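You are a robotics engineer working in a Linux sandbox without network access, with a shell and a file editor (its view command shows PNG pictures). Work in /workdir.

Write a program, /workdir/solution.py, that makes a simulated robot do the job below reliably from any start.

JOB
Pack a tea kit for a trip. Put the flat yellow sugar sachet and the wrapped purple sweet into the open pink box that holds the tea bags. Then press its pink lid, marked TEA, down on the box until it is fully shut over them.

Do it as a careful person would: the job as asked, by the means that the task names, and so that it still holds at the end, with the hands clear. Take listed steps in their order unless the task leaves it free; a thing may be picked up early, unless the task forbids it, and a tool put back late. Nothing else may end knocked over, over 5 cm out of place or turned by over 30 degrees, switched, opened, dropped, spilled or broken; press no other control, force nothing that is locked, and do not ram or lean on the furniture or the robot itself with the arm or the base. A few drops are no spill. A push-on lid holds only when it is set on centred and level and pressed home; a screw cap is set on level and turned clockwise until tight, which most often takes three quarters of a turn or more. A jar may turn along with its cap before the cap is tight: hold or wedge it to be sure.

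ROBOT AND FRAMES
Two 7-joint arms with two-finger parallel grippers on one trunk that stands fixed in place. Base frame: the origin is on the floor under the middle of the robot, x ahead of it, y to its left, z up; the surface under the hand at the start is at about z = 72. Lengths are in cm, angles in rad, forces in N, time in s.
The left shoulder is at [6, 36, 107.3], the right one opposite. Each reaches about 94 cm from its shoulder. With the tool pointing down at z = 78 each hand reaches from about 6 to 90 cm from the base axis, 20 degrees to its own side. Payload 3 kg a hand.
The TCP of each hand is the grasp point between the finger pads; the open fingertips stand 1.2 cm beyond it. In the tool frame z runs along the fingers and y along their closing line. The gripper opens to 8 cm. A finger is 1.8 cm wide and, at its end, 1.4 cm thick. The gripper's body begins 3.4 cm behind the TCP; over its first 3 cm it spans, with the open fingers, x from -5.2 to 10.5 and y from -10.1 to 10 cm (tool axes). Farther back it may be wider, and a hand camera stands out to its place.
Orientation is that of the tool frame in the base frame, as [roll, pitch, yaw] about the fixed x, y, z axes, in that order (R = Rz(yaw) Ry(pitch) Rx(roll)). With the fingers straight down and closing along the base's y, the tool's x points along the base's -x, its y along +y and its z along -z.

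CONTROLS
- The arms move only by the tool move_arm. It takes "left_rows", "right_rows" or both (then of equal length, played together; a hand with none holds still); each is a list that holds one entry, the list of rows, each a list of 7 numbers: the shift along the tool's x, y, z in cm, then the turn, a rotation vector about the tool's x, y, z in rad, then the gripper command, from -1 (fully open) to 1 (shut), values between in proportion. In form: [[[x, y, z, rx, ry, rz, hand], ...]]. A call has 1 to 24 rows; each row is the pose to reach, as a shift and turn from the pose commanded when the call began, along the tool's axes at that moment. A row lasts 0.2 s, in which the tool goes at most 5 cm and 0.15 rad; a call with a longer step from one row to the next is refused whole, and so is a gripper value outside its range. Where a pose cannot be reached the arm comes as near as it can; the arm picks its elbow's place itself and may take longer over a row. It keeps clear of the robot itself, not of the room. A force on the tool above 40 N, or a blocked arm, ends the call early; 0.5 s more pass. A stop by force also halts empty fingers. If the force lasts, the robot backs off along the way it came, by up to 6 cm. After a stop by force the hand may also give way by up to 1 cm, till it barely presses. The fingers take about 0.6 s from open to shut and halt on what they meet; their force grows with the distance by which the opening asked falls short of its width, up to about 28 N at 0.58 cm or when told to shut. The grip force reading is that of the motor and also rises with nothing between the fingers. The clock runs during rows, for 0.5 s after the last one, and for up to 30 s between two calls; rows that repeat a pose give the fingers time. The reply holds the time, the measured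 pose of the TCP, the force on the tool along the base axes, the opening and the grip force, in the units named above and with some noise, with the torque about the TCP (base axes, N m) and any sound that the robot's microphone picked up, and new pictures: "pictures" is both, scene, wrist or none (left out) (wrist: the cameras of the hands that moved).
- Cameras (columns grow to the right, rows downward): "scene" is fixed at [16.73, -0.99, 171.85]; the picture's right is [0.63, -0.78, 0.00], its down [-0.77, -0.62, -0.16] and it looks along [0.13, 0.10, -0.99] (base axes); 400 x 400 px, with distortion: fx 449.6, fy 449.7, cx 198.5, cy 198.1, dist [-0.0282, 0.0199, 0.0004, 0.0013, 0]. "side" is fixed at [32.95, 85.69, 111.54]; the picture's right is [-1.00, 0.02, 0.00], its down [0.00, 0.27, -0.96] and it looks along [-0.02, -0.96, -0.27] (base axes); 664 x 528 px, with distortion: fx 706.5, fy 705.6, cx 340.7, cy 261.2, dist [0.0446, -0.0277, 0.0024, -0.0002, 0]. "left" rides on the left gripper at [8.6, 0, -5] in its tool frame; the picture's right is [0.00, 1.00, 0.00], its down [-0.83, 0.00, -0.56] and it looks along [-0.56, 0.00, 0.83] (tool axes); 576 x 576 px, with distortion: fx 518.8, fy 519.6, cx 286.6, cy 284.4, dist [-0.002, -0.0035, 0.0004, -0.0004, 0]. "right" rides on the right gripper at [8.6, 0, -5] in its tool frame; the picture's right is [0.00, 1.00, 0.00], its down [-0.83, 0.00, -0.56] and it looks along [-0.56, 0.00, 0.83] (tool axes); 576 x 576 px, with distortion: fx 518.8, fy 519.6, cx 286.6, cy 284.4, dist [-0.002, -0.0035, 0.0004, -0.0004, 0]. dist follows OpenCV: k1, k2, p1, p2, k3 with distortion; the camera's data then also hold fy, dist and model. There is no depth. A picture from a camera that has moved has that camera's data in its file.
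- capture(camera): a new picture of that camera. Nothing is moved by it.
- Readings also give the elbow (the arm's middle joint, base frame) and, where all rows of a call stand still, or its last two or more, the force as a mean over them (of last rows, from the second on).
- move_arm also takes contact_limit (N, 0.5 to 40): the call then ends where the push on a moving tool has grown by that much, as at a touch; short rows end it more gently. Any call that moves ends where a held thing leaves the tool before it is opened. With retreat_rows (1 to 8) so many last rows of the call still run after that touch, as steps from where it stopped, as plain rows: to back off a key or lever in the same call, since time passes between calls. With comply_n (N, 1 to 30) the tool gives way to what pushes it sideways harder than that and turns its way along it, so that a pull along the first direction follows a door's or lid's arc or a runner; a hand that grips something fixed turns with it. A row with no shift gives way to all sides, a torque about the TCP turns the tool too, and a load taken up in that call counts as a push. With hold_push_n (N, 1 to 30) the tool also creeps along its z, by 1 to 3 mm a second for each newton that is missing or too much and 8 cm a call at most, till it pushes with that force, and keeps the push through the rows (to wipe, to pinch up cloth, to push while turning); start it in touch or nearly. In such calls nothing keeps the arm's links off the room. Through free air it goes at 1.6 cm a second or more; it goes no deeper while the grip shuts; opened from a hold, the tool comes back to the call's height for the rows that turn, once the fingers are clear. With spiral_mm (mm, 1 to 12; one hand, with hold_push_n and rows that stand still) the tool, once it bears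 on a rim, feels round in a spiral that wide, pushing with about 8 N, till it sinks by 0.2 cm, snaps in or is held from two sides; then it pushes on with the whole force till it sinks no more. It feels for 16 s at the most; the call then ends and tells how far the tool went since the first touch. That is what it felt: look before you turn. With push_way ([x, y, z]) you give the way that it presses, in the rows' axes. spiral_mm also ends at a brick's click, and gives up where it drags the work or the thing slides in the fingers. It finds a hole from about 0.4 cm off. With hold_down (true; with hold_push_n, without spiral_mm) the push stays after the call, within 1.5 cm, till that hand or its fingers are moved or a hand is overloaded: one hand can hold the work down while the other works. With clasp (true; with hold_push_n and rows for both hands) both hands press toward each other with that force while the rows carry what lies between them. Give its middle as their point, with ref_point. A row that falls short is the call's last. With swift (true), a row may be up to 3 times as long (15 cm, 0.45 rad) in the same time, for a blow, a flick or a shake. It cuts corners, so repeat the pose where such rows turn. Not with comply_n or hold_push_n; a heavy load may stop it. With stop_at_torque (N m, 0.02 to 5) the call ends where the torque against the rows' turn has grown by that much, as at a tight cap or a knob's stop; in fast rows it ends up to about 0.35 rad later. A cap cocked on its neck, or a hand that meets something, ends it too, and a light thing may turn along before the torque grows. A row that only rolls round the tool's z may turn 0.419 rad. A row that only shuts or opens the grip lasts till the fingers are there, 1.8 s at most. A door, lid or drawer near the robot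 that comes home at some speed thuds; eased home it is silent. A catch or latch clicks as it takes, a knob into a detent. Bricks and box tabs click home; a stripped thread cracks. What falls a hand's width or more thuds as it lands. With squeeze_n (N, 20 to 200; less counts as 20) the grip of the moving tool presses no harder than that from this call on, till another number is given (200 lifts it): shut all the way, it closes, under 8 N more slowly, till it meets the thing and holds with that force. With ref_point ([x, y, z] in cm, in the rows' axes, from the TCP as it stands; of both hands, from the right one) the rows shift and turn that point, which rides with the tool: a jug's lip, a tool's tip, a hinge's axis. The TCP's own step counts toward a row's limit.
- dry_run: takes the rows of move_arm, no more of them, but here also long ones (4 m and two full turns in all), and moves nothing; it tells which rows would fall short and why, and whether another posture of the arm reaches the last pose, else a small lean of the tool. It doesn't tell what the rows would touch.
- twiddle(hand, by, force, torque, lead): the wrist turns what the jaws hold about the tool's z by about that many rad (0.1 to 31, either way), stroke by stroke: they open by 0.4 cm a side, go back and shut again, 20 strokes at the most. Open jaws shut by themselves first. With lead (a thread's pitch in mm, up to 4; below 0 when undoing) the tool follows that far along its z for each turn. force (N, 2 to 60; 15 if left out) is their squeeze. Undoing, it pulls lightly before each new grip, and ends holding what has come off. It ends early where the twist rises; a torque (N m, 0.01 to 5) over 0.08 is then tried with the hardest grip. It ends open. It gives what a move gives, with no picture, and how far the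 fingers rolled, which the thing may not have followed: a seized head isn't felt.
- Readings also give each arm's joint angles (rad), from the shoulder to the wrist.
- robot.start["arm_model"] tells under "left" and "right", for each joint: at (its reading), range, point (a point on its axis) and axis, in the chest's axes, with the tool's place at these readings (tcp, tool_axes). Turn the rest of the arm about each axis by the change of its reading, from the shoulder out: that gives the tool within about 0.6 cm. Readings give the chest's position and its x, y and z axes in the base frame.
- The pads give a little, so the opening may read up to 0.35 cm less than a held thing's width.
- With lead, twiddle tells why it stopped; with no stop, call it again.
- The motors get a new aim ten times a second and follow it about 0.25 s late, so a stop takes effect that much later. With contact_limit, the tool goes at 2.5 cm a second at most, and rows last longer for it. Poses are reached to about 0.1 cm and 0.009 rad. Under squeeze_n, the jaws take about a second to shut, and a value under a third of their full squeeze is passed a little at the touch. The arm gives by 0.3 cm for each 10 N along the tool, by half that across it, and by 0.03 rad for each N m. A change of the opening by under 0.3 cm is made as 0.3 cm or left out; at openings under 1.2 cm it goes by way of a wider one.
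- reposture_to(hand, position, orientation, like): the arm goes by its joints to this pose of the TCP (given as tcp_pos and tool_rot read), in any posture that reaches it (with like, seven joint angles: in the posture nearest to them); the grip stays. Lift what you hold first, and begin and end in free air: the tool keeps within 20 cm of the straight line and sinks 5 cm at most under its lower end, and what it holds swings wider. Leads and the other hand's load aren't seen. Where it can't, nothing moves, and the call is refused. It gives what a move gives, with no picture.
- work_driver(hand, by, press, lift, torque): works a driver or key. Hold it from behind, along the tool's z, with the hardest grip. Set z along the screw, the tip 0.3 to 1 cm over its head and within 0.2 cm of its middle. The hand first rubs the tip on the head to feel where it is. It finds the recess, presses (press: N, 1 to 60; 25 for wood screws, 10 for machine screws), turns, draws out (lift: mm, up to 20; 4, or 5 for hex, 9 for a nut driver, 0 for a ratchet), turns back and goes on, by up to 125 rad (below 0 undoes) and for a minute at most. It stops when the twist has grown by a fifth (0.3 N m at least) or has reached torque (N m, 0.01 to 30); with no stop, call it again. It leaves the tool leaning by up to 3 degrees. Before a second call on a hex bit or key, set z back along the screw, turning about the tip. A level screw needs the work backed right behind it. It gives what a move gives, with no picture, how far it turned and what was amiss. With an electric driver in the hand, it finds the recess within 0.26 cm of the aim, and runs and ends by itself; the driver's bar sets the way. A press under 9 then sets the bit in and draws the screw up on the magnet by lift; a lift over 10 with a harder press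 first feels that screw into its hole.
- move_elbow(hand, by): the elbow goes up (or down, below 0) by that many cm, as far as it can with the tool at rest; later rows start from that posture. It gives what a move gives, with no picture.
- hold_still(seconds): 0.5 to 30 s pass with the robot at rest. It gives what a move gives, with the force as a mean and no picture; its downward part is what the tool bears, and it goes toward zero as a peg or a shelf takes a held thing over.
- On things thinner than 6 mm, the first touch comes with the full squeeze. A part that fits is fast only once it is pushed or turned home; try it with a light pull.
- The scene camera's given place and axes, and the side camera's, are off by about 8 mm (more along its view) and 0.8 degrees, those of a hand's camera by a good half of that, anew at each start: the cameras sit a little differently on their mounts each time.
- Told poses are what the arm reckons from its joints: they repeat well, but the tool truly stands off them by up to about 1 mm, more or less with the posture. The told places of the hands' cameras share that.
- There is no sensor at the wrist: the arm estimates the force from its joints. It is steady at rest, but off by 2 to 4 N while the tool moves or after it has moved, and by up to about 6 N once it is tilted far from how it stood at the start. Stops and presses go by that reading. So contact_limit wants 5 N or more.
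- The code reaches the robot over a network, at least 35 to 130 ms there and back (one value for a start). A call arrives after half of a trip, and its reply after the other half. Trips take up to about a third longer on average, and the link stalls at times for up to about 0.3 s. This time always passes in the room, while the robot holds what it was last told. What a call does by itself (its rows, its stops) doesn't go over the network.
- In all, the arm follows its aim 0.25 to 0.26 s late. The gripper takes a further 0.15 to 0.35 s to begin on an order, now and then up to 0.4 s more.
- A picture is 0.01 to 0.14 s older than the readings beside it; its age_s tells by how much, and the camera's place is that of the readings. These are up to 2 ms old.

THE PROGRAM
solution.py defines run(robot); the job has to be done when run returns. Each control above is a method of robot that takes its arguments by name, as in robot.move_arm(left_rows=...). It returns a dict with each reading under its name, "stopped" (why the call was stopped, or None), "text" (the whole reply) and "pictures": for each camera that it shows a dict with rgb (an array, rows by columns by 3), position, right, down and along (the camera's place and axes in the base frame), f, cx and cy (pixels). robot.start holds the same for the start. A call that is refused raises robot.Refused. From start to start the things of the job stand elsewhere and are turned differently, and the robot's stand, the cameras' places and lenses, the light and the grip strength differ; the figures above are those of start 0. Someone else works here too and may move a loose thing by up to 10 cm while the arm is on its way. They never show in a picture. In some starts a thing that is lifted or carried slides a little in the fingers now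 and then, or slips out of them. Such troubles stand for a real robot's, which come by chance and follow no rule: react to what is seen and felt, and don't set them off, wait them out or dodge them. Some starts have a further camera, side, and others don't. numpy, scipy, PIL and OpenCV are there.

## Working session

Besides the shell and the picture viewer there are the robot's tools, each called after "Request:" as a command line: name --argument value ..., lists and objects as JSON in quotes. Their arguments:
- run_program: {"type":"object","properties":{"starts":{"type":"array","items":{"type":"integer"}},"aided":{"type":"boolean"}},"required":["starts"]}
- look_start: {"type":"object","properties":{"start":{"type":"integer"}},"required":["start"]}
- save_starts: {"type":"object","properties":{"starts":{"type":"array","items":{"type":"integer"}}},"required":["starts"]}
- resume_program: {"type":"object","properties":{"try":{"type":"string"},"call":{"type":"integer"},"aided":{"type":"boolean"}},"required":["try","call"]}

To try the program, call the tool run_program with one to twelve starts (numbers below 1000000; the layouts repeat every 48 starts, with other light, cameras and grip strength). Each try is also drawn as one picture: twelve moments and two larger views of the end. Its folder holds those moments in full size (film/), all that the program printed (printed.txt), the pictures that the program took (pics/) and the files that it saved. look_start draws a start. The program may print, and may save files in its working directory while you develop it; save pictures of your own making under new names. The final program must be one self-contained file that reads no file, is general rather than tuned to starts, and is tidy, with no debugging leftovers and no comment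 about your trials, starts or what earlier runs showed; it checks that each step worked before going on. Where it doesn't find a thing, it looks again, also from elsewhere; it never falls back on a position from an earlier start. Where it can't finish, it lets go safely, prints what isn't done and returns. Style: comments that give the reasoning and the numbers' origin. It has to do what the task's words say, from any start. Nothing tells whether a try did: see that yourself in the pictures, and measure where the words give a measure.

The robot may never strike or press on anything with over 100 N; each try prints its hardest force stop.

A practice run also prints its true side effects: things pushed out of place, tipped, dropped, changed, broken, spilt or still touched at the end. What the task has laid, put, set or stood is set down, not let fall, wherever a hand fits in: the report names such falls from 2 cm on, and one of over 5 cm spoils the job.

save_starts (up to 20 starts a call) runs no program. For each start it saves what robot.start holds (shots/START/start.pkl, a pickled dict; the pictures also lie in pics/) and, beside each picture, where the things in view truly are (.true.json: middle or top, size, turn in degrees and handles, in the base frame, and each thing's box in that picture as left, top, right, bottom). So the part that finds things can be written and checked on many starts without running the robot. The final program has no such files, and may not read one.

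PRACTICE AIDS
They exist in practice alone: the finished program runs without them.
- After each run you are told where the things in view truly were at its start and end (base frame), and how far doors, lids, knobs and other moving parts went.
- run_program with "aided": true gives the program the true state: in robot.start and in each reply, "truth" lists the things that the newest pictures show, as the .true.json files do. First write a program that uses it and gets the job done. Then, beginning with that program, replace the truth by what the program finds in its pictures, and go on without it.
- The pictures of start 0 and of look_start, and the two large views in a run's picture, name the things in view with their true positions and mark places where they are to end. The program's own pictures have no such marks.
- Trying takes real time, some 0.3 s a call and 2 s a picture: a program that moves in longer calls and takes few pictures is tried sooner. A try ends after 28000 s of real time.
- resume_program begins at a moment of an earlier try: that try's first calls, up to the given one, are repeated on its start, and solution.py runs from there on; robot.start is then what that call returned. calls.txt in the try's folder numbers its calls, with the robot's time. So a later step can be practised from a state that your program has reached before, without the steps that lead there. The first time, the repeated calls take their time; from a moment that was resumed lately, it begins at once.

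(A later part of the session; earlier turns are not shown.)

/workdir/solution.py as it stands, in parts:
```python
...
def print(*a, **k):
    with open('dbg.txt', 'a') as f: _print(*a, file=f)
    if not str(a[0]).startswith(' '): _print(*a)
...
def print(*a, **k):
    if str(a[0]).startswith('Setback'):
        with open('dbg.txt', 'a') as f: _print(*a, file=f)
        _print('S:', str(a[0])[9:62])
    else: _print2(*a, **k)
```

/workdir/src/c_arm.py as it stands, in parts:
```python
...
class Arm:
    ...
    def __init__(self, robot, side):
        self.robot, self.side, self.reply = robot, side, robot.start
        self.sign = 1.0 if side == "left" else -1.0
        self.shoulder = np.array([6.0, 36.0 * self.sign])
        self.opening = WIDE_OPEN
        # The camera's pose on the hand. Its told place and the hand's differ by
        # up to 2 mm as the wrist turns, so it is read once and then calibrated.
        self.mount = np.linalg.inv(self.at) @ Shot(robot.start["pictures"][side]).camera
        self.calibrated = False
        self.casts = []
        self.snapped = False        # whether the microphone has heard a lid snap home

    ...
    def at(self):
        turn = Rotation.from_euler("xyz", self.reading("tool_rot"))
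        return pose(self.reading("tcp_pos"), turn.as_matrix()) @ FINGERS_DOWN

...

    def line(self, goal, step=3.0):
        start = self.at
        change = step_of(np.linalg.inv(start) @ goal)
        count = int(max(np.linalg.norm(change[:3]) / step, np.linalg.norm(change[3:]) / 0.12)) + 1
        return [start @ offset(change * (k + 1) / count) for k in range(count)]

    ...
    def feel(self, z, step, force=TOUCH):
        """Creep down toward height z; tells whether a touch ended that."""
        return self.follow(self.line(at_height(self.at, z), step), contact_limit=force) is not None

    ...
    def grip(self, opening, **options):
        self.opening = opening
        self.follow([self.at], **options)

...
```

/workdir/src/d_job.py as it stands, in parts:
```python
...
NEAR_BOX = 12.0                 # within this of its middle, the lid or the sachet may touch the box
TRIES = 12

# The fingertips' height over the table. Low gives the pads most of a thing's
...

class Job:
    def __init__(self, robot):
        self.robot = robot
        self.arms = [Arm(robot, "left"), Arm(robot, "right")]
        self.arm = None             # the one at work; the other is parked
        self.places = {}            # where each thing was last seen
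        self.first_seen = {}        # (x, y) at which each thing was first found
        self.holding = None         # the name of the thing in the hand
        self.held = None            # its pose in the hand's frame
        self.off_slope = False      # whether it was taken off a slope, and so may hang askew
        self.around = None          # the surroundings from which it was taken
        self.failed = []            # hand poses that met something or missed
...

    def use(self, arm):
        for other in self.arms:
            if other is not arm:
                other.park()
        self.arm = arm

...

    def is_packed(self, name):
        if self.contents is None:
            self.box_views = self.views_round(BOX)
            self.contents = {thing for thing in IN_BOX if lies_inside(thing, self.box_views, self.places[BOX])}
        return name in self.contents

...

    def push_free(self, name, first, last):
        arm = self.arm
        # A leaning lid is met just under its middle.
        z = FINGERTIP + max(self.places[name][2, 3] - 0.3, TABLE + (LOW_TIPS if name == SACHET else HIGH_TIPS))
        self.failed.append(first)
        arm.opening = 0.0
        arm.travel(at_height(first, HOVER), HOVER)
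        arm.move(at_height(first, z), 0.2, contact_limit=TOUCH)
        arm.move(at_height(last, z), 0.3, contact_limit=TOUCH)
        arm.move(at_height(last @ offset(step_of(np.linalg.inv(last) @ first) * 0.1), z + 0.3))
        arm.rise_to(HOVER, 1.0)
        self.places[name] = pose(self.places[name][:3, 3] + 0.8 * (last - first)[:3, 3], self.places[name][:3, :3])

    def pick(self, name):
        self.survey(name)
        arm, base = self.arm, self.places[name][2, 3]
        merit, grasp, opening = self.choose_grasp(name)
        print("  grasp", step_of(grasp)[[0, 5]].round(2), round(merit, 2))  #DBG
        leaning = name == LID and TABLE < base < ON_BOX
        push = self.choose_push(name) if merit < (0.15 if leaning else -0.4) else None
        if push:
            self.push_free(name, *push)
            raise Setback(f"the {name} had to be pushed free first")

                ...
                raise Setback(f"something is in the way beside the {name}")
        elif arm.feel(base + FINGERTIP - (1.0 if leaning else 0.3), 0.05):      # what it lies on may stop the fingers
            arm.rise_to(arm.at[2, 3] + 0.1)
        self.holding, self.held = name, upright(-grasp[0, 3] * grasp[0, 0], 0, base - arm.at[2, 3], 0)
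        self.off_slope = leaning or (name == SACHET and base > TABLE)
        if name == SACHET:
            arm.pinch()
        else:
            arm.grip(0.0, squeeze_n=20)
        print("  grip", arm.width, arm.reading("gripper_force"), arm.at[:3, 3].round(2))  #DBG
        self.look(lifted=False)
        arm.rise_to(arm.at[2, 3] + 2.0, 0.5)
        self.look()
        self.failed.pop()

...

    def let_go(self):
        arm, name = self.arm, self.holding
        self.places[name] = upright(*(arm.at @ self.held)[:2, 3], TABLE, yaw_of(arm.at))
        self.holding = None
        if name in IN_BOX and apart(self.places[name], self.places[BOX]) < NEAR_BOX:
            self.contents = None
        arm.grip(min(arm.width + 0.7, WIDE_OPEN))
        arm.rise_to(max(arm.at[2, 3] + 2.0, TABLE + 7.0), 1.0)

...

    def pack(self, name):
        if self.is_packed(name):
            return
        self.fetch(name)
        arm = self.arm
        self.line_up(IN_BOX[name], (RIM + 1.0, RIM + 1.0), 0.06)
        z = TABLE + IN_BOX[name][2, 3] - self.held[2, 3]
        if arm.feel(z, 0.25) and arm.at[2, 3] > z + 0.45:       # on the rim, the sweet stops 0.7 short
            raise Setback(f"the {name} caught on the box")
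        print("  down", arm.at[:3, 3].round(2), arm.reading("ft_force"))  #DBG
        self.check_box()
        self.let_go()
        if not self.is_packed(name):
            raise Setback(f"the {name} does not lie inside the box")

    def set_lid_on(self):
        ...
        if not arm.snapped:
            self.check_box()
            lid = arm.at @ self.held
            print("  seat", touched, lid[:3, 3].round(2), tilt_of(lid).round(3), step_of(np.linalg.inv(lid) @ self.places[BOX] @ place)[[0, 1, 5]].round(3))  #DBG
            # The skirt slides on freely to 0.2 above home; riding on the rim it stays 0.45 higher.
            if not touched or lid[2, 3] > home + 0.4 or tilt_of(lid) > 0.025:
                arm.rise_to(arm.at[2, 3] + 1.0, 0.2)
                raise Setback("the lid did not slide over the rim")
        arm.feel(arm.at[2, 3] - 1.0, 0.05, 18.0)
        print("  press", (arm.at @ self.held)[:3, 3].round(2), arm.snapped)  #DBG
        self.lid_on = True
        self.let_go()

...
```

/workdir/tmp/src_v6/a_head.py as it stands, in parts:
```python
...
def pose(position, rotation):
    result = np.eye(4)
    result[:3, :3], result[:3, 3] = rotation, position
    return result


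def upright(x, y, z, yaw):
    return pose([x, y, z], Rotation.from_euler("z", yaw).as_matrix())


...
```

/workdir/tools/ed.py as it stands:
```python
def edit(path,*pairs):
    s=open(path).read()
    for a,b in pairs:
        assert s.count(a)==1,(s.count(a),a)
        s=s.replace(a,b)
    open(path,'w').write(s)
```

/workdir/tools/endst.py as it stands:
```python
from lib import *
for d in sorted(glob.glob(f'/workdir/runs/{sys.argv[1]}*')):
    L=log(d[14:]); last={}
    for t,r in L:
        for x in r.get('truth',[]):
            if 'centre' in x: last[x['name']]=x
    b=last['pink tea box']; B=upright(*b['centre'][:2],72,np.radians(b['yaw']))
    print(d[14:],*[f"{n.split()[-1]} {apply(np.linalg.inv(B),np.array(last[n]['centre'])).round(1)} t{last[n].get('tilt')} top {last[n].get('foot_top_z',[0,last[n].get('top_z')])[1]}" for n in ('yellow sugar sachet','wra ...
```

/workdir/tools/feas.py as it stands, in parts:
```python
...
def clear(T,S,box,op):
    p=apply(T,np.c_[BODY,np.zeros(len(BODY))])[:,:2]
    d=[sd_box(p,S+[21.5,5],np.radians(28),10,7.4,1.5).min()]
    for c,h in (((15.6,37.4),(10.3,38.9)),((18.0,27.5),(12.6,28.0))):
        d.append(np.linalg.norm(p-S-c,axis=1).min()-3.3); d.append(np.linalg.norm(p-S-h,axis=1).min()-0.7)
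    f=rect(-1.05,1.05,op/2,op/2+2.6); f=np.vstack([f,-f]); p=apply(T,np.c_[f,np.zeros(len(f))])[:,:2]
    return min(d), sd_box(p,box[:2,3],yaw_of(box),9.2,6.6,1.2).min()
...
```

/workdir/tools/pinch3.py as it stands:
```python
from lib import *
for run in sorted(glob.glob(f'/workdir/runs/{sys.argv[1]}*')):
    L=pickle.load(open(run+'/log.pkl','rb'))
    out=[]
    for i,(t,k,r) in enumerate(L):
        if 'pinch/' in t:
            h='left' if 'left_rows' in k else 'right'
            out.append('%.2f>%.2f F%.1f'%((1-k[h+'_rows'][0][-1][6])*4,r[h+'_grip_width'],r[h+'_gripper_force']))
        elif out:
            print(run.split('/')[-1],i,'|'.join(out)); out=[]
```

Request:
run_program --starts '[193,196,198,200,201,202,204,206,207,210,211,213]' --aided true

```text
start 193: the program ran to its end; ended at 288 s after 154 calls; force stops 0; side effects: none; picture: runs/041_start193/film.png
truly, at the start (base frame, cm): yellow sugar sachet middle [35.0, -10.0, 72.3]; pink tea box top [33.6, 14.6, 72.3], turned -49.0 degrees; wrapped sweet middle [26.5, -18.7, 72.5], turned 171.0 degrees; pink tea box middle [33.6, 14.6, 74.3], turned -49.0 degrees; pink sugar box lid middle [56.5, -5.0, 76.5], turned 28.0 degrees; pink sugar box middle [56.5, -5.0, 74.3], turned 28.0 degrees; lid middle [65.0, -31.0, 93.0], turned -90.0 degrees; gold-banded cup middle [51.6, 17.6, 75.5], turned 175.0 degrees; gold-banded cup middle [49.2, 27.9, 75.5], turned 165.0 degrees; tea bag middle [33.6, 14.6, 74.4]; sponge middle [52.0, -28.0, 73.6]; tea bag middle [33.6, 14.6, 73.6]; black napkin holder middle [67.5, 11.5, 75.7], turned -140.0 degrees; tea bag middle [33.6, 14.6, 72.8]; water bottle middle [65.0, -31.0, 82.6], turned -90.0 degrees; small paper scrap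 middle [65.4, 42.7, 72.1], its own corners [[64.9, 43.8, 72.1], [64.9, 41.6, 72.1], [65.9, 41.6, 72.1], [65.9, 43.8, 72.0]], 100% lying open
truly, at the end (base frame, cm): yellow sugar sachet middle [33.6, 14.5, 75.1]; pink tea box top [33.6, 14.6, 72.3], turned -49.0 degrees; wrapped sweet middle [33.8, 12.6, 75.4], turned -170.0 degrees; pink tea box middle [33.6, 14.6, 74.3], turned -49.0 degrees; teaspoon middle [55.0, -46.0, 72.7], turned 3.0 degrees; teaspoon middle [54.0, -41.0, 72.7], turned -1.0 degrees; lid middle [65.0, -31.0, 93.0], turned -90.0 degrees; small paper scrap middle [65.4, 42.7, 72.1], its own corners [[64.9, 43.8, 72.1], [64.9, 41.6, 72.1], [65.9, 41.6, 72.1], [65.9, 43.8, 72.0]], 100% lying open; gold-banded cup middle [49.2, 27.9, 75.5], turned 165.0 degrees; water bottle middle [65.0, -31.0, 82.6], turned -90.0 degrees; sponge middle [52.0, -28.0, 73.6]
truly, parts that move: kettle base contact slides from 0 (shut) to 4 (open) mm: -0 at the start, -0 to -0 on the way, -0 at the end
Done: the sachet and the sweet are in the tea box and its lid is shut.

start 196: the program ran to its end; ended at 250 s after 142 calls; force stops 0; side effects: none; picture: runs/041_start196/film.png
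truly, at the start (base frame, cm): yellow sugar sachet middle [45.0, -15.0, 72.3]; pink tea box top [49.5, 3.5, 72.3], turned 8.0 degrees; wrapped sweet middle [34.0, 0.6, 72.5], turned -119.0 degrees; pink tea box middle [49.5, 3.5, 74.3], turned 8.0 degrees; pink sugar box lid middle [66.5, -10.0, 76.5], turned 28.0 degrees; water bottle middle [75.0, -36.0, 82.6], turned -90.0 degrees; pink sugar box middle [66.5, -10.0, 74.3], turned 28.0 degrees; pink tea box lid middle [44.0, 24.0, 72.5], turned -90.0 degrees; gold-banded cup middle [59.2, 22.8, 75.5], turned 165.0 degrees; sponge middle [62.0, -33.0, 73.6]; gold-banded cup middle [61.6, 12.6, 75.5], turned 175.0 degrees; kettle base contact middle [86.5, -13.0, 74.6], slid to -0.0 (shut 0.0, open 0.4); black kettle base middle [86.5, -13.0, 73.2], turned -90.0 degrees; tea bag middle [49.5, 3.5, 74.4]; black napkin holder middle [77.5, 6.5, 75.7], turned -140.0 degrees; black kettle base cord middle [87.4, -34.6, 72.9]
truly, at the end (base frame, cm): yellow sugar sachet middle [49.3, 3.5, 75.1]; pink tea box top [49.4, 3.5, 72.3], turned 8.0 degrees; wrapped sweet middle [47.3, 4.4, 75.3], turned -107.0 degrees; pink tea box middle [49.4, 3.5, 74.3], turned 8.0 degrees; teaspoon middle [65.0, -51.0, 72.7], turned 3.0 degrees; sponge middle [62.0, -33.0, 73.6]
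truly, parts that move: kettle base contact slides from 0 (shut) to 4 (open) mm: -0 at the start, -0 to -0 on the way, -0 at the end
Done: the sachet and the sweet are in the tea box and its lid is shut.

start 198: the program ran to its end; ended at 255 s after 149 calls; force stops 0; side effects: none; picture: runs/041_start198/film.png
truly, at the start (base frame, cm): yellow sugar sachet middle [40.0, -10.0, 72.3]; pink tea box top [27.6, 16.5, 72.3], turned -110.0 degrees; wrapped sweet middle [25.8, -10.2, 72.5], turned 31.0 degrees; pink tea box middle [27.6, 16.5, 74.3], turned -110.0 degrees; pink sugar box lid middle [61.5, -5.0, 76.5], turned 28.0 degrees; gold-banded cup middle [54.2, 27.9, 75.5], turned 165.0 degrees; pink sugar box middle [61.5, -5.0, 74.3], turned 28.0 degrees; water bottle middle [70.0, -31.0, 82.6], turned -90.0 degrees; pink tea box lid middle [39.0, 29.0, 72.5], turned -90.0 degrees; sponge middle [57.0, -28.0, 73.6]; small paper scrap middle [70.4, 42.7, 72.1], its own corners [[69.9, 43.8, 72.1], [69.9, 41.6, 72.1], [70.9, 41.6, 72.1], [70.9, 43.8, 72.0]], 100% lying open; gold-banded cup middle [56.6, 17.6, 75.5], turned 175.0 degrees; kettle base contact middle [81.5, -8.0, 74.6], slid to -0.0 (shut 0.0, open 0.4); black kettle base middle [81.5, -8.0, 73.2], turned -90.0 degrees; black napkin holder middle [72.5, 11.5, 75.7], turned -140.0 degrees; teaspoon middle [59.0, -41.0, 72.7], turned -1.0 degrees
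truly, at the end (base frame, cm): yellow sugar sachet middle [27.5, 16.4, 75.1]; pink tea box top [27.6, 16.5, 72.3], turned -109.0 degrees; wrapped sweet middle [25.9, 14.6, 74.9], turned 119.0 degrees; pink tea box middle [27.6, 16.5, 74.3], turned -109.0 degrees; teaspoon middle [60.0, -46.0, 72.7], turned 3.0 degrees; teaspoon middle [59.0, -41.0, 72.7], turned -1.0 degrees; gold-banded cup middle [54.2, 27.9, 75.5], turned 165.0 degrees
truly, parts that move: kettle base contact slides from 0 (shut) to 4 (open) mm: -0 at the start, -0 to -0 on the way, -0 at the end
Done: the sachet and the sweet are in the tea box and its lid is shut.

start 200: the program ran to its end; ended at 348 s after 192 calls; force stops 0; side effects: none; picture: runs/041_start200/film.png
truly, at the start (base frame, cm): yellow sugar sachet middle [40.0, -20.0, 72.3]; pink tea box top [28.2, 19.8, 72.3], turned 142.0 degrees; wrapped sweet middle [53.3, -18.6, 72.5], turned 99.0 degrees; pink tea box middle [28.2, 19.8, 74.3], turned 142.0 degrees; pink sugar box lid middle [61.5, -15.0, 76.5], turned 28.0 degrees; pink sugar box middle [61.5, -15.0, 74.3], turned 28.0 degrees; kettle base contact middle [81.5, -18.0, 74.6], slid to -0.0 (shut 0.0, open 0.4); black napkin holder middle [72.5, 1.5, 75.7], turned -140.0 degrees; black kettle base middle [81.5, -18.0, 73.2], turned -90.0 degrees; water bottle middle [70.0, -41.0, 82.6], turned -90.0 degrees; gold-banded cup middle [54.2, 17.9, 75.5], turned 165.0 degrees; pink tea box lid middle [39.0, 19.0, 72.5], turned -90.0 degrees; gold-banded cup middle [56.6, 7.6, 75.5], turned 175.0 degrees; tea bag middle [28.2, 19.8, 74.4]; small paper scrap middle [70.4, 32.7, 72.1], its own corners [[69.9, 33.8, 72.1], [69.9, 31.6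, 72.1], [70.9, 31.6, 72.1], [70.9, 33.8, 72.0]], 100% lying open; sponge middle [57.0, -38.0, 73.6]
truly, at the end (base frame, cm): yellow sugar sachet middle [28.1, 19.5, 75.1]; pink tea box top [28.0, 19.6, 72.3], turned 142.0 degrees; wrapped sweet middle [28.8, 17.6, 75.3], turned 14.0 degrees; pink tea box middle [28.0, 19.6, 74.3], turned 142.0 degrees; teaspoon middle [60.0, -56.0, 72.7], turned 3.0 degrees; teaspoon middle [59.0, -51.0, 72.7], turned -1.0 degrees; sponge middle [57.0, -38.0, 73.6]; water bottle middle [70.0, -41.0, 82.6], turned -90.0 degrees
truly, parts that move: kettle base contact slides from 0 (shut) to 4 (open) mm: -0 at the start, -0 to -0 on the way, -0 at the end
S: the sweet has to be laid down and taken anew.
S: the lid has to be laid down and taken anew.
Done: the sachet and the sweet are in the tea box and its lid is shut.

start 201: the program ran to its end; ended at 247 s after 138 calls; force stops 0; side effects: none; picture: runs/041_start201/film.png
truly, at the start (base frame, cm): yellow sugar sachet middle [45.0, -10.0, 72.3]; pink tea box top [37.2, 3.6, 72.3], turned 175.0 degrees; wrapped sweet middle [40.7, 20.5, 72.5], turned -79.0 degrees; pink tea box middle [37.2, 3.6, 74.3], turned 175.0 degrees; gold-banded cup middle [59.2, 27.8, 75.5], turned 165.0 degrees; pink tea box lid middle [44.0, 29.0, 72.5], turned -90.0 degrees; tea bag middle [37.2, 3.6, 74.4]; pink sugar box lid middle [66.5, -5.0, 76.5], turned 28.0 degrees; gold-banded cup middle [61.6, 17.6, 75.5], turned 175.0 degrees; pink sugar box middle [66.5, -5.0, 74.3], turned 28.0 degrees; sponge middle [62.0, -28.0, 73.6]; water bottle middle [75.0, -31.0, 82.6], turned -90.0 degrees; small paper scrap middle [75.4, 42.7, 72.1], its own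 corners [[74.9, 43.8, 72.1], [74.9, 41.6, 72.1], [75.9, 41.6, 72.1], [75.9, 43.8, 72.0]], 100% lying open; black napkin holder middle [77.5, 11.5, 75.7], turned -140.0 degrees
truly, at the end (base frame, cm): yellow sugar sachet middle [37.2, 3.5, 75.1]; pink tea box top [37.2, 3.6, 72.3], turned 175.0 degrees; wrapped sweet middle [38.6, 2.3, 75.4], turned -125.0 degrees; pink tea box middle [37.2, 3.6, 74.3], turned 175.0 degrees; teaspoon middle [65.0, -46.0, 72.7], turned 3.0 degrees
truly, parts that move: kettle base contact slides from 0 (shut) to 4 (open) mm: -0 at the start, -0 to -0 on the way, -0 at the end
Done: the sachet and the sweet are in the tea box and its lid is shut.

start 202: the program ran to its end; ended at 298 s after 163 calls; force stops 0; side effects: none; picture: runs/041_start202/film.png
truly, at the start (base frame, cm): yellow sugar sachet middle [40.0, -10.0, 72.3]; pink tea box top [27.3, 21.0, 72.3], turned -162.0 degrees; wrapped sweet middle [53.2, 9.8, 72.5], turned 24.0 degrees; pink tea box middle [27.3, 21.0, 74.3], turned -162.0 degrees; pink sugar box lid middle [61.5, -5.0, 76.5], turned 28.0 degrees; pink sugar box middle [61.5, -5.0, 74.3], turned 28.0 degrees; pink tea box lid middle [39.0, 29.0, 72.5], turned -90.0 degrees; lid middle [70.0, -31.0, 93.0], turned -90.0 degrees; gold-banded cup middle [54.2, 27.9, 75.5], turned 165.0 degrees; black napkin holder middle [72.5, 11.5, 75.7], turned -140.0 degrees; gold-banded cup middle [56.6, 17.6, 75.5], turned 175.0 degrees; kettle base contact middle [81.5, -8.0, 74.6], slid to -0.0 (shut 0.0, open 0.4); tea bag middle [27.3, 21.0, 74.4]; black kettle base middle [81.5, -8.0, 73.2], turned -90.0 degrees; water bottle middle [70.0, -31.0, 82.6], turned -90.0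 degrees; sponge middle [57.0, -28.0, 73.6]
truly, at the end (base frame, cm): yellow sugar sachet middle [27.3, 21.3, 75.1]; pink tea box top [27.3, 21.3, 72.3], turned -162.0 degrees; wrapped sweet middle [25.4, 21.8, 75.4], turned 77.0 degrees; pink tea box middle [27.3, 21.3, 74.3], turned -162.0 degrees; teaspoon middle [60.0, -46.0, 72.7], turned 3.0 degrees; teaspoon middle [59.0, -41.0, 72.7], turned -1.0 degrees; lid middle [70.0, -31.0, 93.0], turned -90.0 degrees; gold-banded cup middle [54.2, 27.9, 75.5], turned 165.0 degrees
truly, parts that move: kettle base contact slides from 0 (shut) to 4 (open) mm: -0 at the start, -0 to -0 on the way, -0 at the end
S: the sweet has to be laid down and taken anew.
Done: the sachet and the sweet are in the tea box and its lid is shut.

start 204: the program ran to its end; ended at 265 s after 144 calls; force stops 0; side effects: none; picture: runs/041_start204/film.png
truly, at the start (base frame, cm): yellow sugar sachet middle [40.0, -15.0, 72.3]; pink tea box top [47.8, -5.7, 72.3], turned 155.0 degrees; wrapped sweet middle [31.9, -24.8, 72.5], turned -29.0 degrees; pink tea box middle [47.8, -5.7, 74.3], turned 155.0 degrees; lid middle [70.0, -36.0, 93.0], turned -90.0 degrees; gold-banded cup middle [56.6, 12.6, 75.5], turned 175.0 degrees; gold-banded cup middle [54.2, 22.9, 75.5], turned 165.0 degrees; water bottle middle [70.0, -36.0, 82.6], turned -90.0 degrees; black napkin holder middle [72.5, 6.5, 75.7], turned -140.0 degrees; sponge middle [57.0, -33.0, 73.6]; pink sugar box lid middle [61.5, -10.0, 76.5], turned 28.0 degrees; pink tea box lid middle [39.0, 24.0, 72.5], turned -90.0 degrees; tea bag middle [47.8, -5.7, 74.4]; pink sugar box middle [61.5, -10.0, 74.3], turned 28.0 degrees; small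 paper scrap middle [70.4, 37.7, 72.1], its own corners [[69.9, 38.8, 72.1], [69.9, 36.6, 72.1], [70.9, 36.6, 72.1], [70.9, 38.8, 72.0]], 100% lying open; teaspoon middle [59.0, -46.0, 72.7], turned -1.0 degrees
truly, at the end (base frame, cm): yellow sugar sachet middle [47.6, -6.1, 75.2]; pink tea box top [47.6, -6.0, 72.3], turned 156.0 degrees; wrapped sweet middle [49.3, -7.9, 74.9], turned -162.0 degrees; pink tea box middle [47.6, -6.0, 74.3], turned 156.0 degrees; teaspoon middle [60.0, -51.0, 72.7], turned 3.0 degrees; teaspoon middle [59.0, -46.0, 72.7], turned -1.0 degrees; sponge middle [57.0, -33.0, 73.6]; water bottle middle [70.0, -36.0, 82.6], turned -90.0 degrees; clear zip bag middle [68.1, 80.5, 72.9]
truly, parts that move: kettle base contact slides from 0 (shut) to 4 (open) mm: -0 at the start, -0 to -0 on the way, -0 at the end
Done: the sachet and the sweet are in the tea box and its lid is shut.

start 206: the program ran to its end; ended at 260 s after 154 calls; force stops 0; side effects: none; picture: runs/041_start206/film.png
truly, at the start (base frame, cm): yellow sugar sachet middle [40.0, -10.0, 72.3]; pink tea box top [27.9, 12.9, 72.3], turned -109.0 degrees; wrapped sweet middle [34.5, 2.7, 72.5], turned 61.0 degrees; pink tea box middle [27.9, 12.9, 74.3], turned -109.0 degrees; pink sugar box lid middle [61.5, -5.0, 76.5], turned 28.0 degrees; pink sugar box middle [61.5, -5.0, 74.3], turned 28.0 degrees; pink tea box lid middle [39.0, 29.0, 72.5], turned -90.0 degrees; kettle base contact middle [81.5, -8.0, 74.6], slid to -0.0 (shut 0.0, open 0.4); gold-banded cup middle [54.2, 27.9, 75.5], turned 165.0 degrees; black napkin holder middle [72.5, 11.5, 75.7], turned -140.0 degrees; water bottle middle [70.0, -31.0, 82.6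], turned -90.0 degrees; black kettle base middle [81.5, -8.0, 73.2], turned -90.0 degrees; gold-banded cup middle [56.6, 17.6, 75.5], turned 175.0 degrees; sponge middle [57.0, -28.0, 73.6]; tea bag middle [27.9, 12.9, 74.4]; tea bag middle [27.9, 12.9, 73.6]
truly, at the end (base frame, cm): yellow sugar sachet middle [27.6, 13.0, 75.1]; pink tea box top [27.7, 13.0, 72.3], turned -108.0 degrees; wrapped sweet middle [26.1, 11.9, 75.4], turned 129.0 degrees; pink tea box middle [27.7, 13.0, 74.3], turned -108.0 degrees; teaspoon middle [60.0, -46.0, 72.7], turned 3.0 degrees; teaspoon middle [59.0, -41.0, 72.7], turned -1.0 degrees; gold-banded cup middle [54.2, 27.9, 75.5], turned 165.0 degrees
truly, parts that move: kettle base contact slides from 0 (shut) to 4 (open) mm: -0 at the start, -0 to -0 on the way, -0 at the end
Done: the sachet and the sweet are in the tea box and its lid is shut.

start 207: the program ran to its end; ended at 317 s after 175 calls; force stops 0; side effects: none; picture: runs/041_start207/film.png
truly, at the start (base frame, cm): yellow sugar sachet middle [55.0, -15.0, 72.3]; pink tea box top [43.1, 24.6, 72.3], turned -42.0 degrees; wrapped sweet middle [47.1, -23.1, 72.5], turned -52.0 degrees; pink tea box middle [43.1, 24.6, 74.3], turned -42.0 degrees; pink tea box lid middle [54.0, 24.0, 72.5], turned -90.0 degrees; tea bag middle [43.1, 24.6, 74.4]; tea bag middle [43.1, 24.6, 73.6]; gold-banded cup middle [69.2, 22.8, 75.5], turned 165.0 degrees; tea bag middle [43.1, 24.6, 72.8]; pink sugar box lid middle [76.5, -10.0, 76.5], turned 28.0 degrees; pink sugar box middle [76.5, -10.0, 74.3], turned 28.0 degrees; gold-banded cup middle [71.6, 12.6, 75.5], turned 175.0 degrees; small paper scrap middle [85.4, 37.7, 72.1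], its own corners [[84.9, 38.8, 72.1], [84.9, 36.6, 72.1], [85.9, 36.6, 72.1], [85.9, 38.8, 72.0]], 100% lying open; sponge middle [72.0, -33.0, 73.6]
truly, at the end (base frame, cm): yellow sugar sachet middle [43.1, 24.6, 75.1]; pink tea box top [43.1, 24.6, 72.3], turned -42.0 degrees; wrapped sweet middle [43.6, 22.6, 75.3], turned 19.0 degrees; pink tea box middle [43.1, 24.6, 74.3], turned -42.0 degrees; pink tea box lid middle [43.1, 24.6, 76.5], turned -42.0 degrees; tea bag middle [43.0, 24.6, 74.3]
truly, parts that move: kettle base contact slides from 0 (shut) to 4 (open) mm: -0 at the start, -0 to -0 on the way, -0 at the end
S: the lid has to be laid down and taken anew.
Done: the sachet and the sweet are in the tea box and its lid is shut.

start 210: the program ran to its end; ended at 314 s after 182 calls; force stops 0; side effects: none; picture: runs/041_start210/film.png
truly, at the start (base frame, cm): yellow sugar sachet middle [40.0, -5.0, 72.3]; pink tea box top [32.9, 13.6, 72.3], turned -169.0 degrees; wrapped sweet middle [50.9, 14.7, 72.5], turned 138.0 degrees; pink tea box middle [32.9, 13.6, 74.3], turned -169.0 degrees; pink sugar box lid middle [61.5, 0.0, 76.5], turned 28.0 degrees; pink sugar box middle [61.5, 0.0, 74.3], turned 28.0 degrees; pink tea box lid middle [39.0, 34.0, 72.5], turned -90.0 degrees; gold-banded cup middle [54.2, 32.9, 75.5], turned 165.0 degrees; gold-banded cup middle [56.6, 22.6, 75.5], turned 175.0 degrees; water bottle middle [70.0, -26.0, 82.6], turned -90.0 degrees; black napkin holder middle [72.5, 16.5, 75.7], turned -140.0 degrees; sponge middle [57.0, -23.0, 73.6]; kettle base contact middle [81.5, -3.0, 74.6], slid to -0.0 (shut 0.0, open 0.4); black kettle base middle [81.5, -3.0, 73.2],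 turned -90.0 degrees; tea bag middle [32.9, 13.6, 74.4]; tea bag middle [32.9, 13.6, 73.6]
truly, at the end (base frame, cm): yellow sugar sachet middle [33.0, 13.6, 75.0]; pink tea box top [33.0, 13.6, 72.3], turned -169.0 degrees; wrapped sweet middle [31.4, 14.4, 75.4], turned 69.0 degrees; pink tea box middle [33.0, 13.6, 74.3], turned -169.0 degrees; gold-banded cup middle [54.2, 32.9, 75.5], turned 165.0 degrees; teaspoon middle [59.0, -36.0, 72.7], turned -1.0 degrees; small paper scrap middle [70.4, 47.7, 72.1], its own corners [[69.9, 48.8, 72.1], [69.9, 46.6, 72.1], [70.9, 46.6, 72.1], [70.9, 48.8, 72.0]], 100% lying open
truly, parts that move: kettle base contact slides from 0 (shut) to 4 (open) mm: -0 at the start, -0 to -0 on the way, -0 at the end
S: the sweet has to be laid down and taken anew.
Done: the sachet and the sweet are in the tea box and its lid is shut.

start 211: the program ran to its end; ended at 255 s after 152 calls; force stops 0; side effects: none; picture: runs/041_start211/film.png
truly, at the start (base frame, cm): yellow sugar sachet middle [45.0, -15.0, 72.3]; pink tea box top [34.9, 10.1, 72.3], turned -37.0 degrees; wrapped sweet middle [34.6, -1.0, 72.5], turned -71.0 degrees; pink tea box middle [34.9, 10.1, 74.3], turned -37.0 degrees; pink sugar box lid middle [66.5, -10.0, 76.5], turned 28.0 degrees; pink tea box lid middle [44.0, 24.0, 72.5], turned -90.0 degrees; gold-banded cup middle [59.2, 22.8, 75.5], turned 165.0 degrees; pink sugar box middle [66.5, -10.0, 74.3], turned 28.0 degrees; gold-banded cup middle [61.6, 12.6, 75.5], turned 175.0 degrees; tea bag middle [34.9, 10.1, 74.4]; sponge middle [62.0, -33.0, 73.6]; water bottle middle [75.0, -36.0, 82.6], turned -90.0 degrees; black napkin holder middle [77.5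, 6.5, 75.7], turned -140.0 degrees; kettle base contact middle [86.5, -13.0, 74.6], slid to -0.0 (shut 0.0, open 0.4); black kettle base middle [86.5, -13.0, 73.2], turned -90.0 degrees; small paper scrap middle [75.4, 37.7, 72.1], its own corners [[74.9, 38.8, 72.1], [74.9, 36.6, 72.1], [75.9, 36.6, 72.1], [75.9, 38.8, 72.0]], 100% lying open
truly, at the end (base frame, cm): yellow sugar sachet middle [34.7, 10.1, 75.2]; pink tea box top [34.7, 10.2, 72.3], turned -37.0 degrees; wrapped sweet middle [35.9, 7.9, 74.9], turned -175.0 degrees; pink tea box middle [34.7, 10.2, 74.3], turned -37.0 degrees; teaspoon middle [65.0, -51.0, 72.7], turned 3.0 degrees; teaspoon middle [64.0, -46.0, 72.7], turned -1.0 degrees; sponge middle [62.0, -33.0, 73.6]
truly, parts that move: kettle base contact slides from 0 (shut) to 4 (open) mm: -0 at the start, -0 to -0 on the way, -0 at the end
Done: the sachet and the sweet are in the tea box and its lid is shut.

start 213: the program ran to its end; ended at 319 s after 190 calls; force stops 0; side effects: none; picture: runs/041_start213/film.png
truly, at the start (base frame, cm): yellow sugar sachet middle [45.0, -10.0, 72.3]; pink tea box top [33.5, 2.0, 72.3], turned 91.0 degrees; wrapped sweet middle [37.8, -22.5, 72.5], turned -45.0 degrees; pink tea box middle [33.5, 2.0, 74.3], turned 91.0 degrees; lid middle [75.0, -31.0, 93.0], turned -90.0 degrees; pink tea box lid middle [44.0, 29.0, 72.5], turned -90.0 degrees; water bottle middle [75.0, -31.0, 82.6], turned -90.0 degrees; gold-banded cup middle [59.2, 27.8, 75.5], turned 165.0 degrees; sponge middle [62.0, -28.0, 73.6]; gold-banded cup middle [61.6, 17.6, 75.5], turned 175.0 degrees; pink sugar box lid middle [66.5, -5.0, 76.5], turned 28.0 degrees; teaspoon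 middle [64.0, -41.0, 72.7], turned -1.0 degrees; tea bag middle [33.5, 2.0, 74.4]; pink sugar box middle [66.5, -5.0, 74.3], turned 28.0 degrees; teaspoon middle [65.0, -46.0, 72.7], turned 3.0 degrees; black kettle base plug middle [92.3, -38.0, 80.5], turned -90.0 degrees
truly, at the end (base frame, cm): yellow sugar sachet middle [33.3, 1.9, 75.1]; pink tea box top [33.3, 2.0, 72.3], turned 91.0 degrees; wrapped sweet middle [32.2, 0.3, 75.3], turned -27.0 degrees; pink tea box middle [33.3, 2.0, 74.3], turned 91.0 degrees; teaspoon middle [65.0, -46.0, 72.7], turned 3.0 degrees; teaspoon middle [64.0, -41.0, 72.7], turned -1.0 degrees
truly, parts that move: kettle base contact slides from 0 (shut) to 4 (open) mm: -0 at the start, -0 to -0 on the way, -0 at the end
S: the left arm was stopped: stopped in row 4 (left hand
S: the left arm was stopped: stopped in row 14 (left han
Done: the sachet and the sweet are in the tea box and its lid is shut.
```

```bash
cd /workdir/tools; python3 pinch3.py 041 | cut -c1-150; python3 endst.py 041
```

```text
041_start193 41 1.80>1.80 F0.1|1.42>1.34 F1.1|1.34>1.32 F0.9|1.32>1.32 F1.0|1.32>1.32 F1.1|1.32>1.32 F1.0
041_start196 45 1.80>1.79 F0.2|1.42>1.47 F0.2|1.47>1.47 F0.3|1.47>1.47 F0.2|1.47>1.47 F0.1|1.47>1.47 F0.1|1.10>1.09 F1.4|1.09>1.09 F1.4|1.09>1.09 F1.4
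041_start198 46 1.80>1.77 F0.7|1.42>1.52 F0.0|1.52>1.49 F0.0|1.49>1.49 F0.4|1.49>1.49 F0.6|1.49>1.49 F0.1|1.10>1.12 F1.4|1.12>1.12 F0.7|1.12>1.12 F0.9
041_start200 40 1.80>1.79 F0.5|1.42>1.25 F1.8|1.25>1.25 F1.3|1.25>1.25 F0.9|1.25>1.25 F1.3|1.25>1.25 F1.8
041_start201 43 1.80>1.82 F0.0|1.42>1.25 F1.1|1.25>1.25 F1.1|1.25>1.25 F1.0|1.25>1.25 F1.7|1.25>1.25 F1.6
041_start202 40 1.80>1.79 F0.0|1.42>1.35 F1.6|1.35>1.35 F1.5|1.35>1.35 F1.6|1.35>1.35 F1.6|1.35>1.35 F1.1
041_start204 40 1.80>1.78 F0.1|1.42>1.22 F1.2|1.22>1.05 F1.7|1.22>1.05 F1.9|1.22>1.05 F1.5|1.22>1.05 F2.2
041_start206 40 1.80>1.76 F0.1|1.42>1.33 F1.0|1.33>1.33 F0.9|1.33>1.33 F1.5|1.33>1.33 F1.3|1.33>1.33 F1.9
041_start207 41 1.80>1.85 F0.2|1.42>1.29 F1.4|1.29>1.26 F1.7|1.26>1.26 F1.4|1.26>1.26 F1.4|1.26>1.26 F1.1
041_start210 41 1.80>1.81 F0.0|1.42>1.45 F1.1|1.45>1.45 F1.2|1.45>1.45 F1.1|1.45>1.45 F0.5|1.45>1.45 F0.6
041_start211 52 1.80>1.83 F0.0|1.42>1.45 F0.0|1.45>1.45 F0.0|1.45>1.45 F0.0|1.45>1.45 F0.1|1.45>1.45 F0.1|1.10>1.15 F0.0|1.15>1.15 F0.1|1.15>1.15 F0.0
041_start213 40 1.80>1.82 F0.1|1.42>1.23 F1.6|1.23>1.17 F1.3|1.22>1.17 F1.4|1.22>1.17 F1.3|1.22>1.17 F1.4
041_start193 | sachet [ 0.1 -0.1  3.1] tNone top 75.6 | sweet [ 1.6 -1.2  3.4] t31 top 76.7 | lid [-0.   0.   4.5] t0 top 77.0
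041_start196 | sachet [-0.1  0.   3.1] tNone top 75.7 | sweet [-2.   1.2  3.3] t28 top 76.7 | lid [ 0.  -0.   4.5] t0 top 77.0
041_start198 | sachet [ 0.1 -0.1  3.1] tNone top 75.7 | sweet [ 2.3 -1.   2.9] t17 top 75.8 | lid [-0.   0.   4.5] t0 top 77.0
041_start200 | sachet [-0.1  0.   3.1] tNone top 75.6 | sweet [-1.9  1.1  3.3] t31 top 76.6 | lid [ 0.  -0.   4.5] t0 top 77.0
041_start201 | sachet [-0.   0.1  3.1] tNone top 75.6 | sweet [-1.5  1.2  3.4] t30 top 76.7 | lid [ 0.  -0.   4.5] t0 top 77.0
041_start202 | sachet [0.  0.  3.1] tNone top 75.5 | sweet [ 1.7 -1.1  3.4] t31 top 76.7 | lid [0.  0.  4.5] t0 top 77.0
041_start204 | sachet [-0.   0.1  3.2] tNone top 75.8 | sweet [-2.3  1.   2.9] t18 top 75.9 | lid [0.  0.  4.5] t0 top 77.0
041_start206 | sachet [ 0.  -0.1  3.1] tNone top 75.6 | sweet [ 1.5 -1.2  3.4] t31 top 76.8 | lid [ 0.  -0.   4.5] t0 top 77.0
041_start207 | sachet [-0.   0.   3.1] tNone top 75.6 | sweet [ 1.7 -1.2  3.3] t29 top 76.7 | lid [-0.   0.   4.5] t0 top 77.0
041_start210 | sachet [0. 0. 3.] tNone top 75.5 | sweet [ 1.4 -1.1  3.4] t30 top 76.7 | lid [0.  0.  4.5] t0 top 77.0
041_start211 | sachet [ 0.1 -0.1  3.2] tNone top 75.9 | sweet [ 2.3 -1.1  2.9] t18 top 76.0 | lid [-0.   0.   4.5] t0 top 77.0
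041_start213 | sachet [-0.1  0.   3.1] tNone top 75.6 | sweet [-1.7  1.1  3.3] t29 top 76.8 | lid [-0.   0.   4.5] t0 top 77.0
```

```bash
cd /workdir/runs; for s in 202 210; do grep -B7 "Setback" 041_start$s/dbg.txt | cut -c1-130; echo; done; grep -A3 -B2 Setback 041_start213/dbg.txt | cut -c1-150
```

```text
  grasp [ 0.   -2.64] 0.25
  again sweet [-0.008  0.018  0.007]
  again sweet [0.03  0.003 0.006]
  grip 1.56 21.7 [53.26  9.83 73.44]
   held sweet 2.25 [-0.94  1.09] 0.936 1.0
   held sweet 2.25 [-0.95  1.09] 0.929 1.0
   tip [ 2.25  0.07 -0.79]
Setback: the sweet has to be laid down and taken anew.

  grasp [ 0.  -0.9] 0.17
  again sweet [ 0.006  0.001 -0.006]
  again sweet [ 0.029  0.042 -0.011]
  grip 3.92 17.7 [51.01 14.72 73.44]
   held sweet 1.85 [-0.32  1.5 ] 1.042 0.76
   held sweet 1.86 [-0.36  1.5 ] 1.02 0.83
   tip [ 1.85  0.57 -0.85]
Setback: the sweet has to be laid down and taken anew.

  grip 7.34 18.1 [44.   28.91 73.39]
   held lid [ 0.008 -0.016 -1.352  0.007 -0.004  0.004] 0.31 0.98 7.34
Setback: the left arm was stopped: stopped in row 4 (left hand): the held thing left the tool; the commanded pose is now the measured one.
   held lid [ 0.12  -0.698 -3.673  0.01  -0.182  0.115] 0.01 0.26 4.42
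  look lid left [44.01 28.95] (array([44.47, 28.9 , 72.  ]), 89.9)
  survey lid (array([44.47, 28.9 , 72.  ]), 89.9) 4
--
   held lid [-0.01  -0.027 -1.4   -0.002 -0.005  0.004] 0.97 0.97 7.36
  carry 10.4
Setback: the left arm was stopped: stopped in row 14 (left hand): the held thing left the tool; the commanded pose is now the measured one.
   held lid [-0.471  0.402 -2.213  0.001  0.331  0.029] 0.0 0.11 3.78
  look lid left [41.29 13.99] (array([41.97, 15.22, 72.  ]), -176.6)
  survey lid (array([41.97, 15.22, 72.  ]), -176.6) 4
```

```bash
cd /workdir; python3 - <<'E'
import sys; sys.path.insert(0,'tools'); from ed import edit
edit('src/a_head.py',
('''def upright(x, y, z, yaw):
''','''def upright(x, y, z, yaw):
    """A level pose. All poses are 4 x 4 matrices, in the base frame unless it says otherwise."""
'''))
edit('src/c_arm.py',
('''        self.shoulder = np.array([6.0, 36.0 * self.sign])
''','''        self.shoulder = np.array([6.0, 36.0 * self.sign])       # from the task
'''),
('''        self.casts = []
''','''        self.casts = []             # the colour cast of each of its pictures
'''),
('''    def line(self, goal, step=3.0):
''','''    def line(self, goal, step=3.0):
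        """The poses on the straight way to a goal; a row may go 5 cm and 0.15 rad at most."""
'''))
edit('src/d_job.py',
('''TRIES = 12
''','''TRIES = 12                      # for each step; a slip can cost three, with a push and a new grasp
'''),
('''class Job:
''','''class Job:
    """The steps of the job, and what is known of the things between them."""

'''),
('''    def use(self, arm):
''','''    def use(self, arm):
        """Only one arm is over the things at a time; None parks both."""
'''),
('''    def is_packed(self, name):
''','''    def is_packed(self, name):
        """Whether a thing lies in the box. It looks from four sides if the contents may have changed."""
'''),
('''    def push_free(self, name, first, last):
''','''    def push_free(self, name, first, last):
        """Slide a thing along the table with the shut fingers."""
'''),
('''    def pick(self, name):
''','''    def pick(self, name):
        """Take a thing, measuring it again on the way down, and check after a short lift that it came along."""
'''),
('''            arm.grip(0.0, squeeze_n=20)
''','''            arm.grip(0.0, squeeze_n=20)         # the least there is
'''),
('''    def let_go(self):
''','''    def let_go(self):
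        """Open by only 0.7, as the box's walls leave no more room, and rise clear."""
'''),
('''    def pack(self, name):
''','''    def pack(self, name):
        """Set a thing down on the tea bags and see that it lies inside."""
'''),
('''        arm.feel(arm.at[2, 3] - 1.0, 0.05, 18.0)
''','''        arm.feel(arm.at[2, 3] - 1.0, 0.05, 18.0)        # the task gives 6 to 30 N for a push fit
'''))
E
tools/build.sh final; awk 'length>120{print FILENAME": "FNR": "length}' solution.py; python3 - <<'E'
import ast
def norm(p):
    t=ast.parse(open(p).read())
    for n in ast.walk(t):
        if isinstance(n,(ast.FunctionDef,ast.ClassDef,ast.Module)) and ast.get_docstring(n): n.body=n.body[1:]
    return ast.dump(t)
print(norm('/workdir/solution.py')==norm('/workdir/tmp/final_v1.py'))
E
cp solution.py tmp/final_v2.py; md5sum solution.py; grep -n -i "start\b\|trial\|run \|runs\|earlier" solution.py
```

```text
1236 solution.py
True
d380dc16e35de85f4b74c5e614452922  solution.py
88:# middle of its underside and its x runs along its length.
266:    placing(numbers, shot) gives the shape's pose; the numbers start at zero and
273:    def gaps(trial):
274:        return [((shot.project(apply(placing(trial, shot), points)) - found) * normals).sum(1)
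549:        self.robot, self.side, self.reply = robot, side, robot.start
555:        self.mount = np.linalg.inv(self.at) @ Shot(robot.start["pictures"][side]).camera
618:        start = self.at
619:        change = step_of(np.linalg.inv(start) @ goal)
621:        return [start @ offset(change * (k + 1) / count) for k in range(count)]
649:        start, end = self.polar(self.at), self.polar(goal)
650:        start[2], end[2] = max(start[2], height), max(end[2], height)
651:        change = end - start
652:        length = np.linalg.norm([change[0], change[1] * max(start[0], end[0]), change[2]])
654:        return [self.from_polar(*(start + change * k / count)) for k in range(count + 1)]
```

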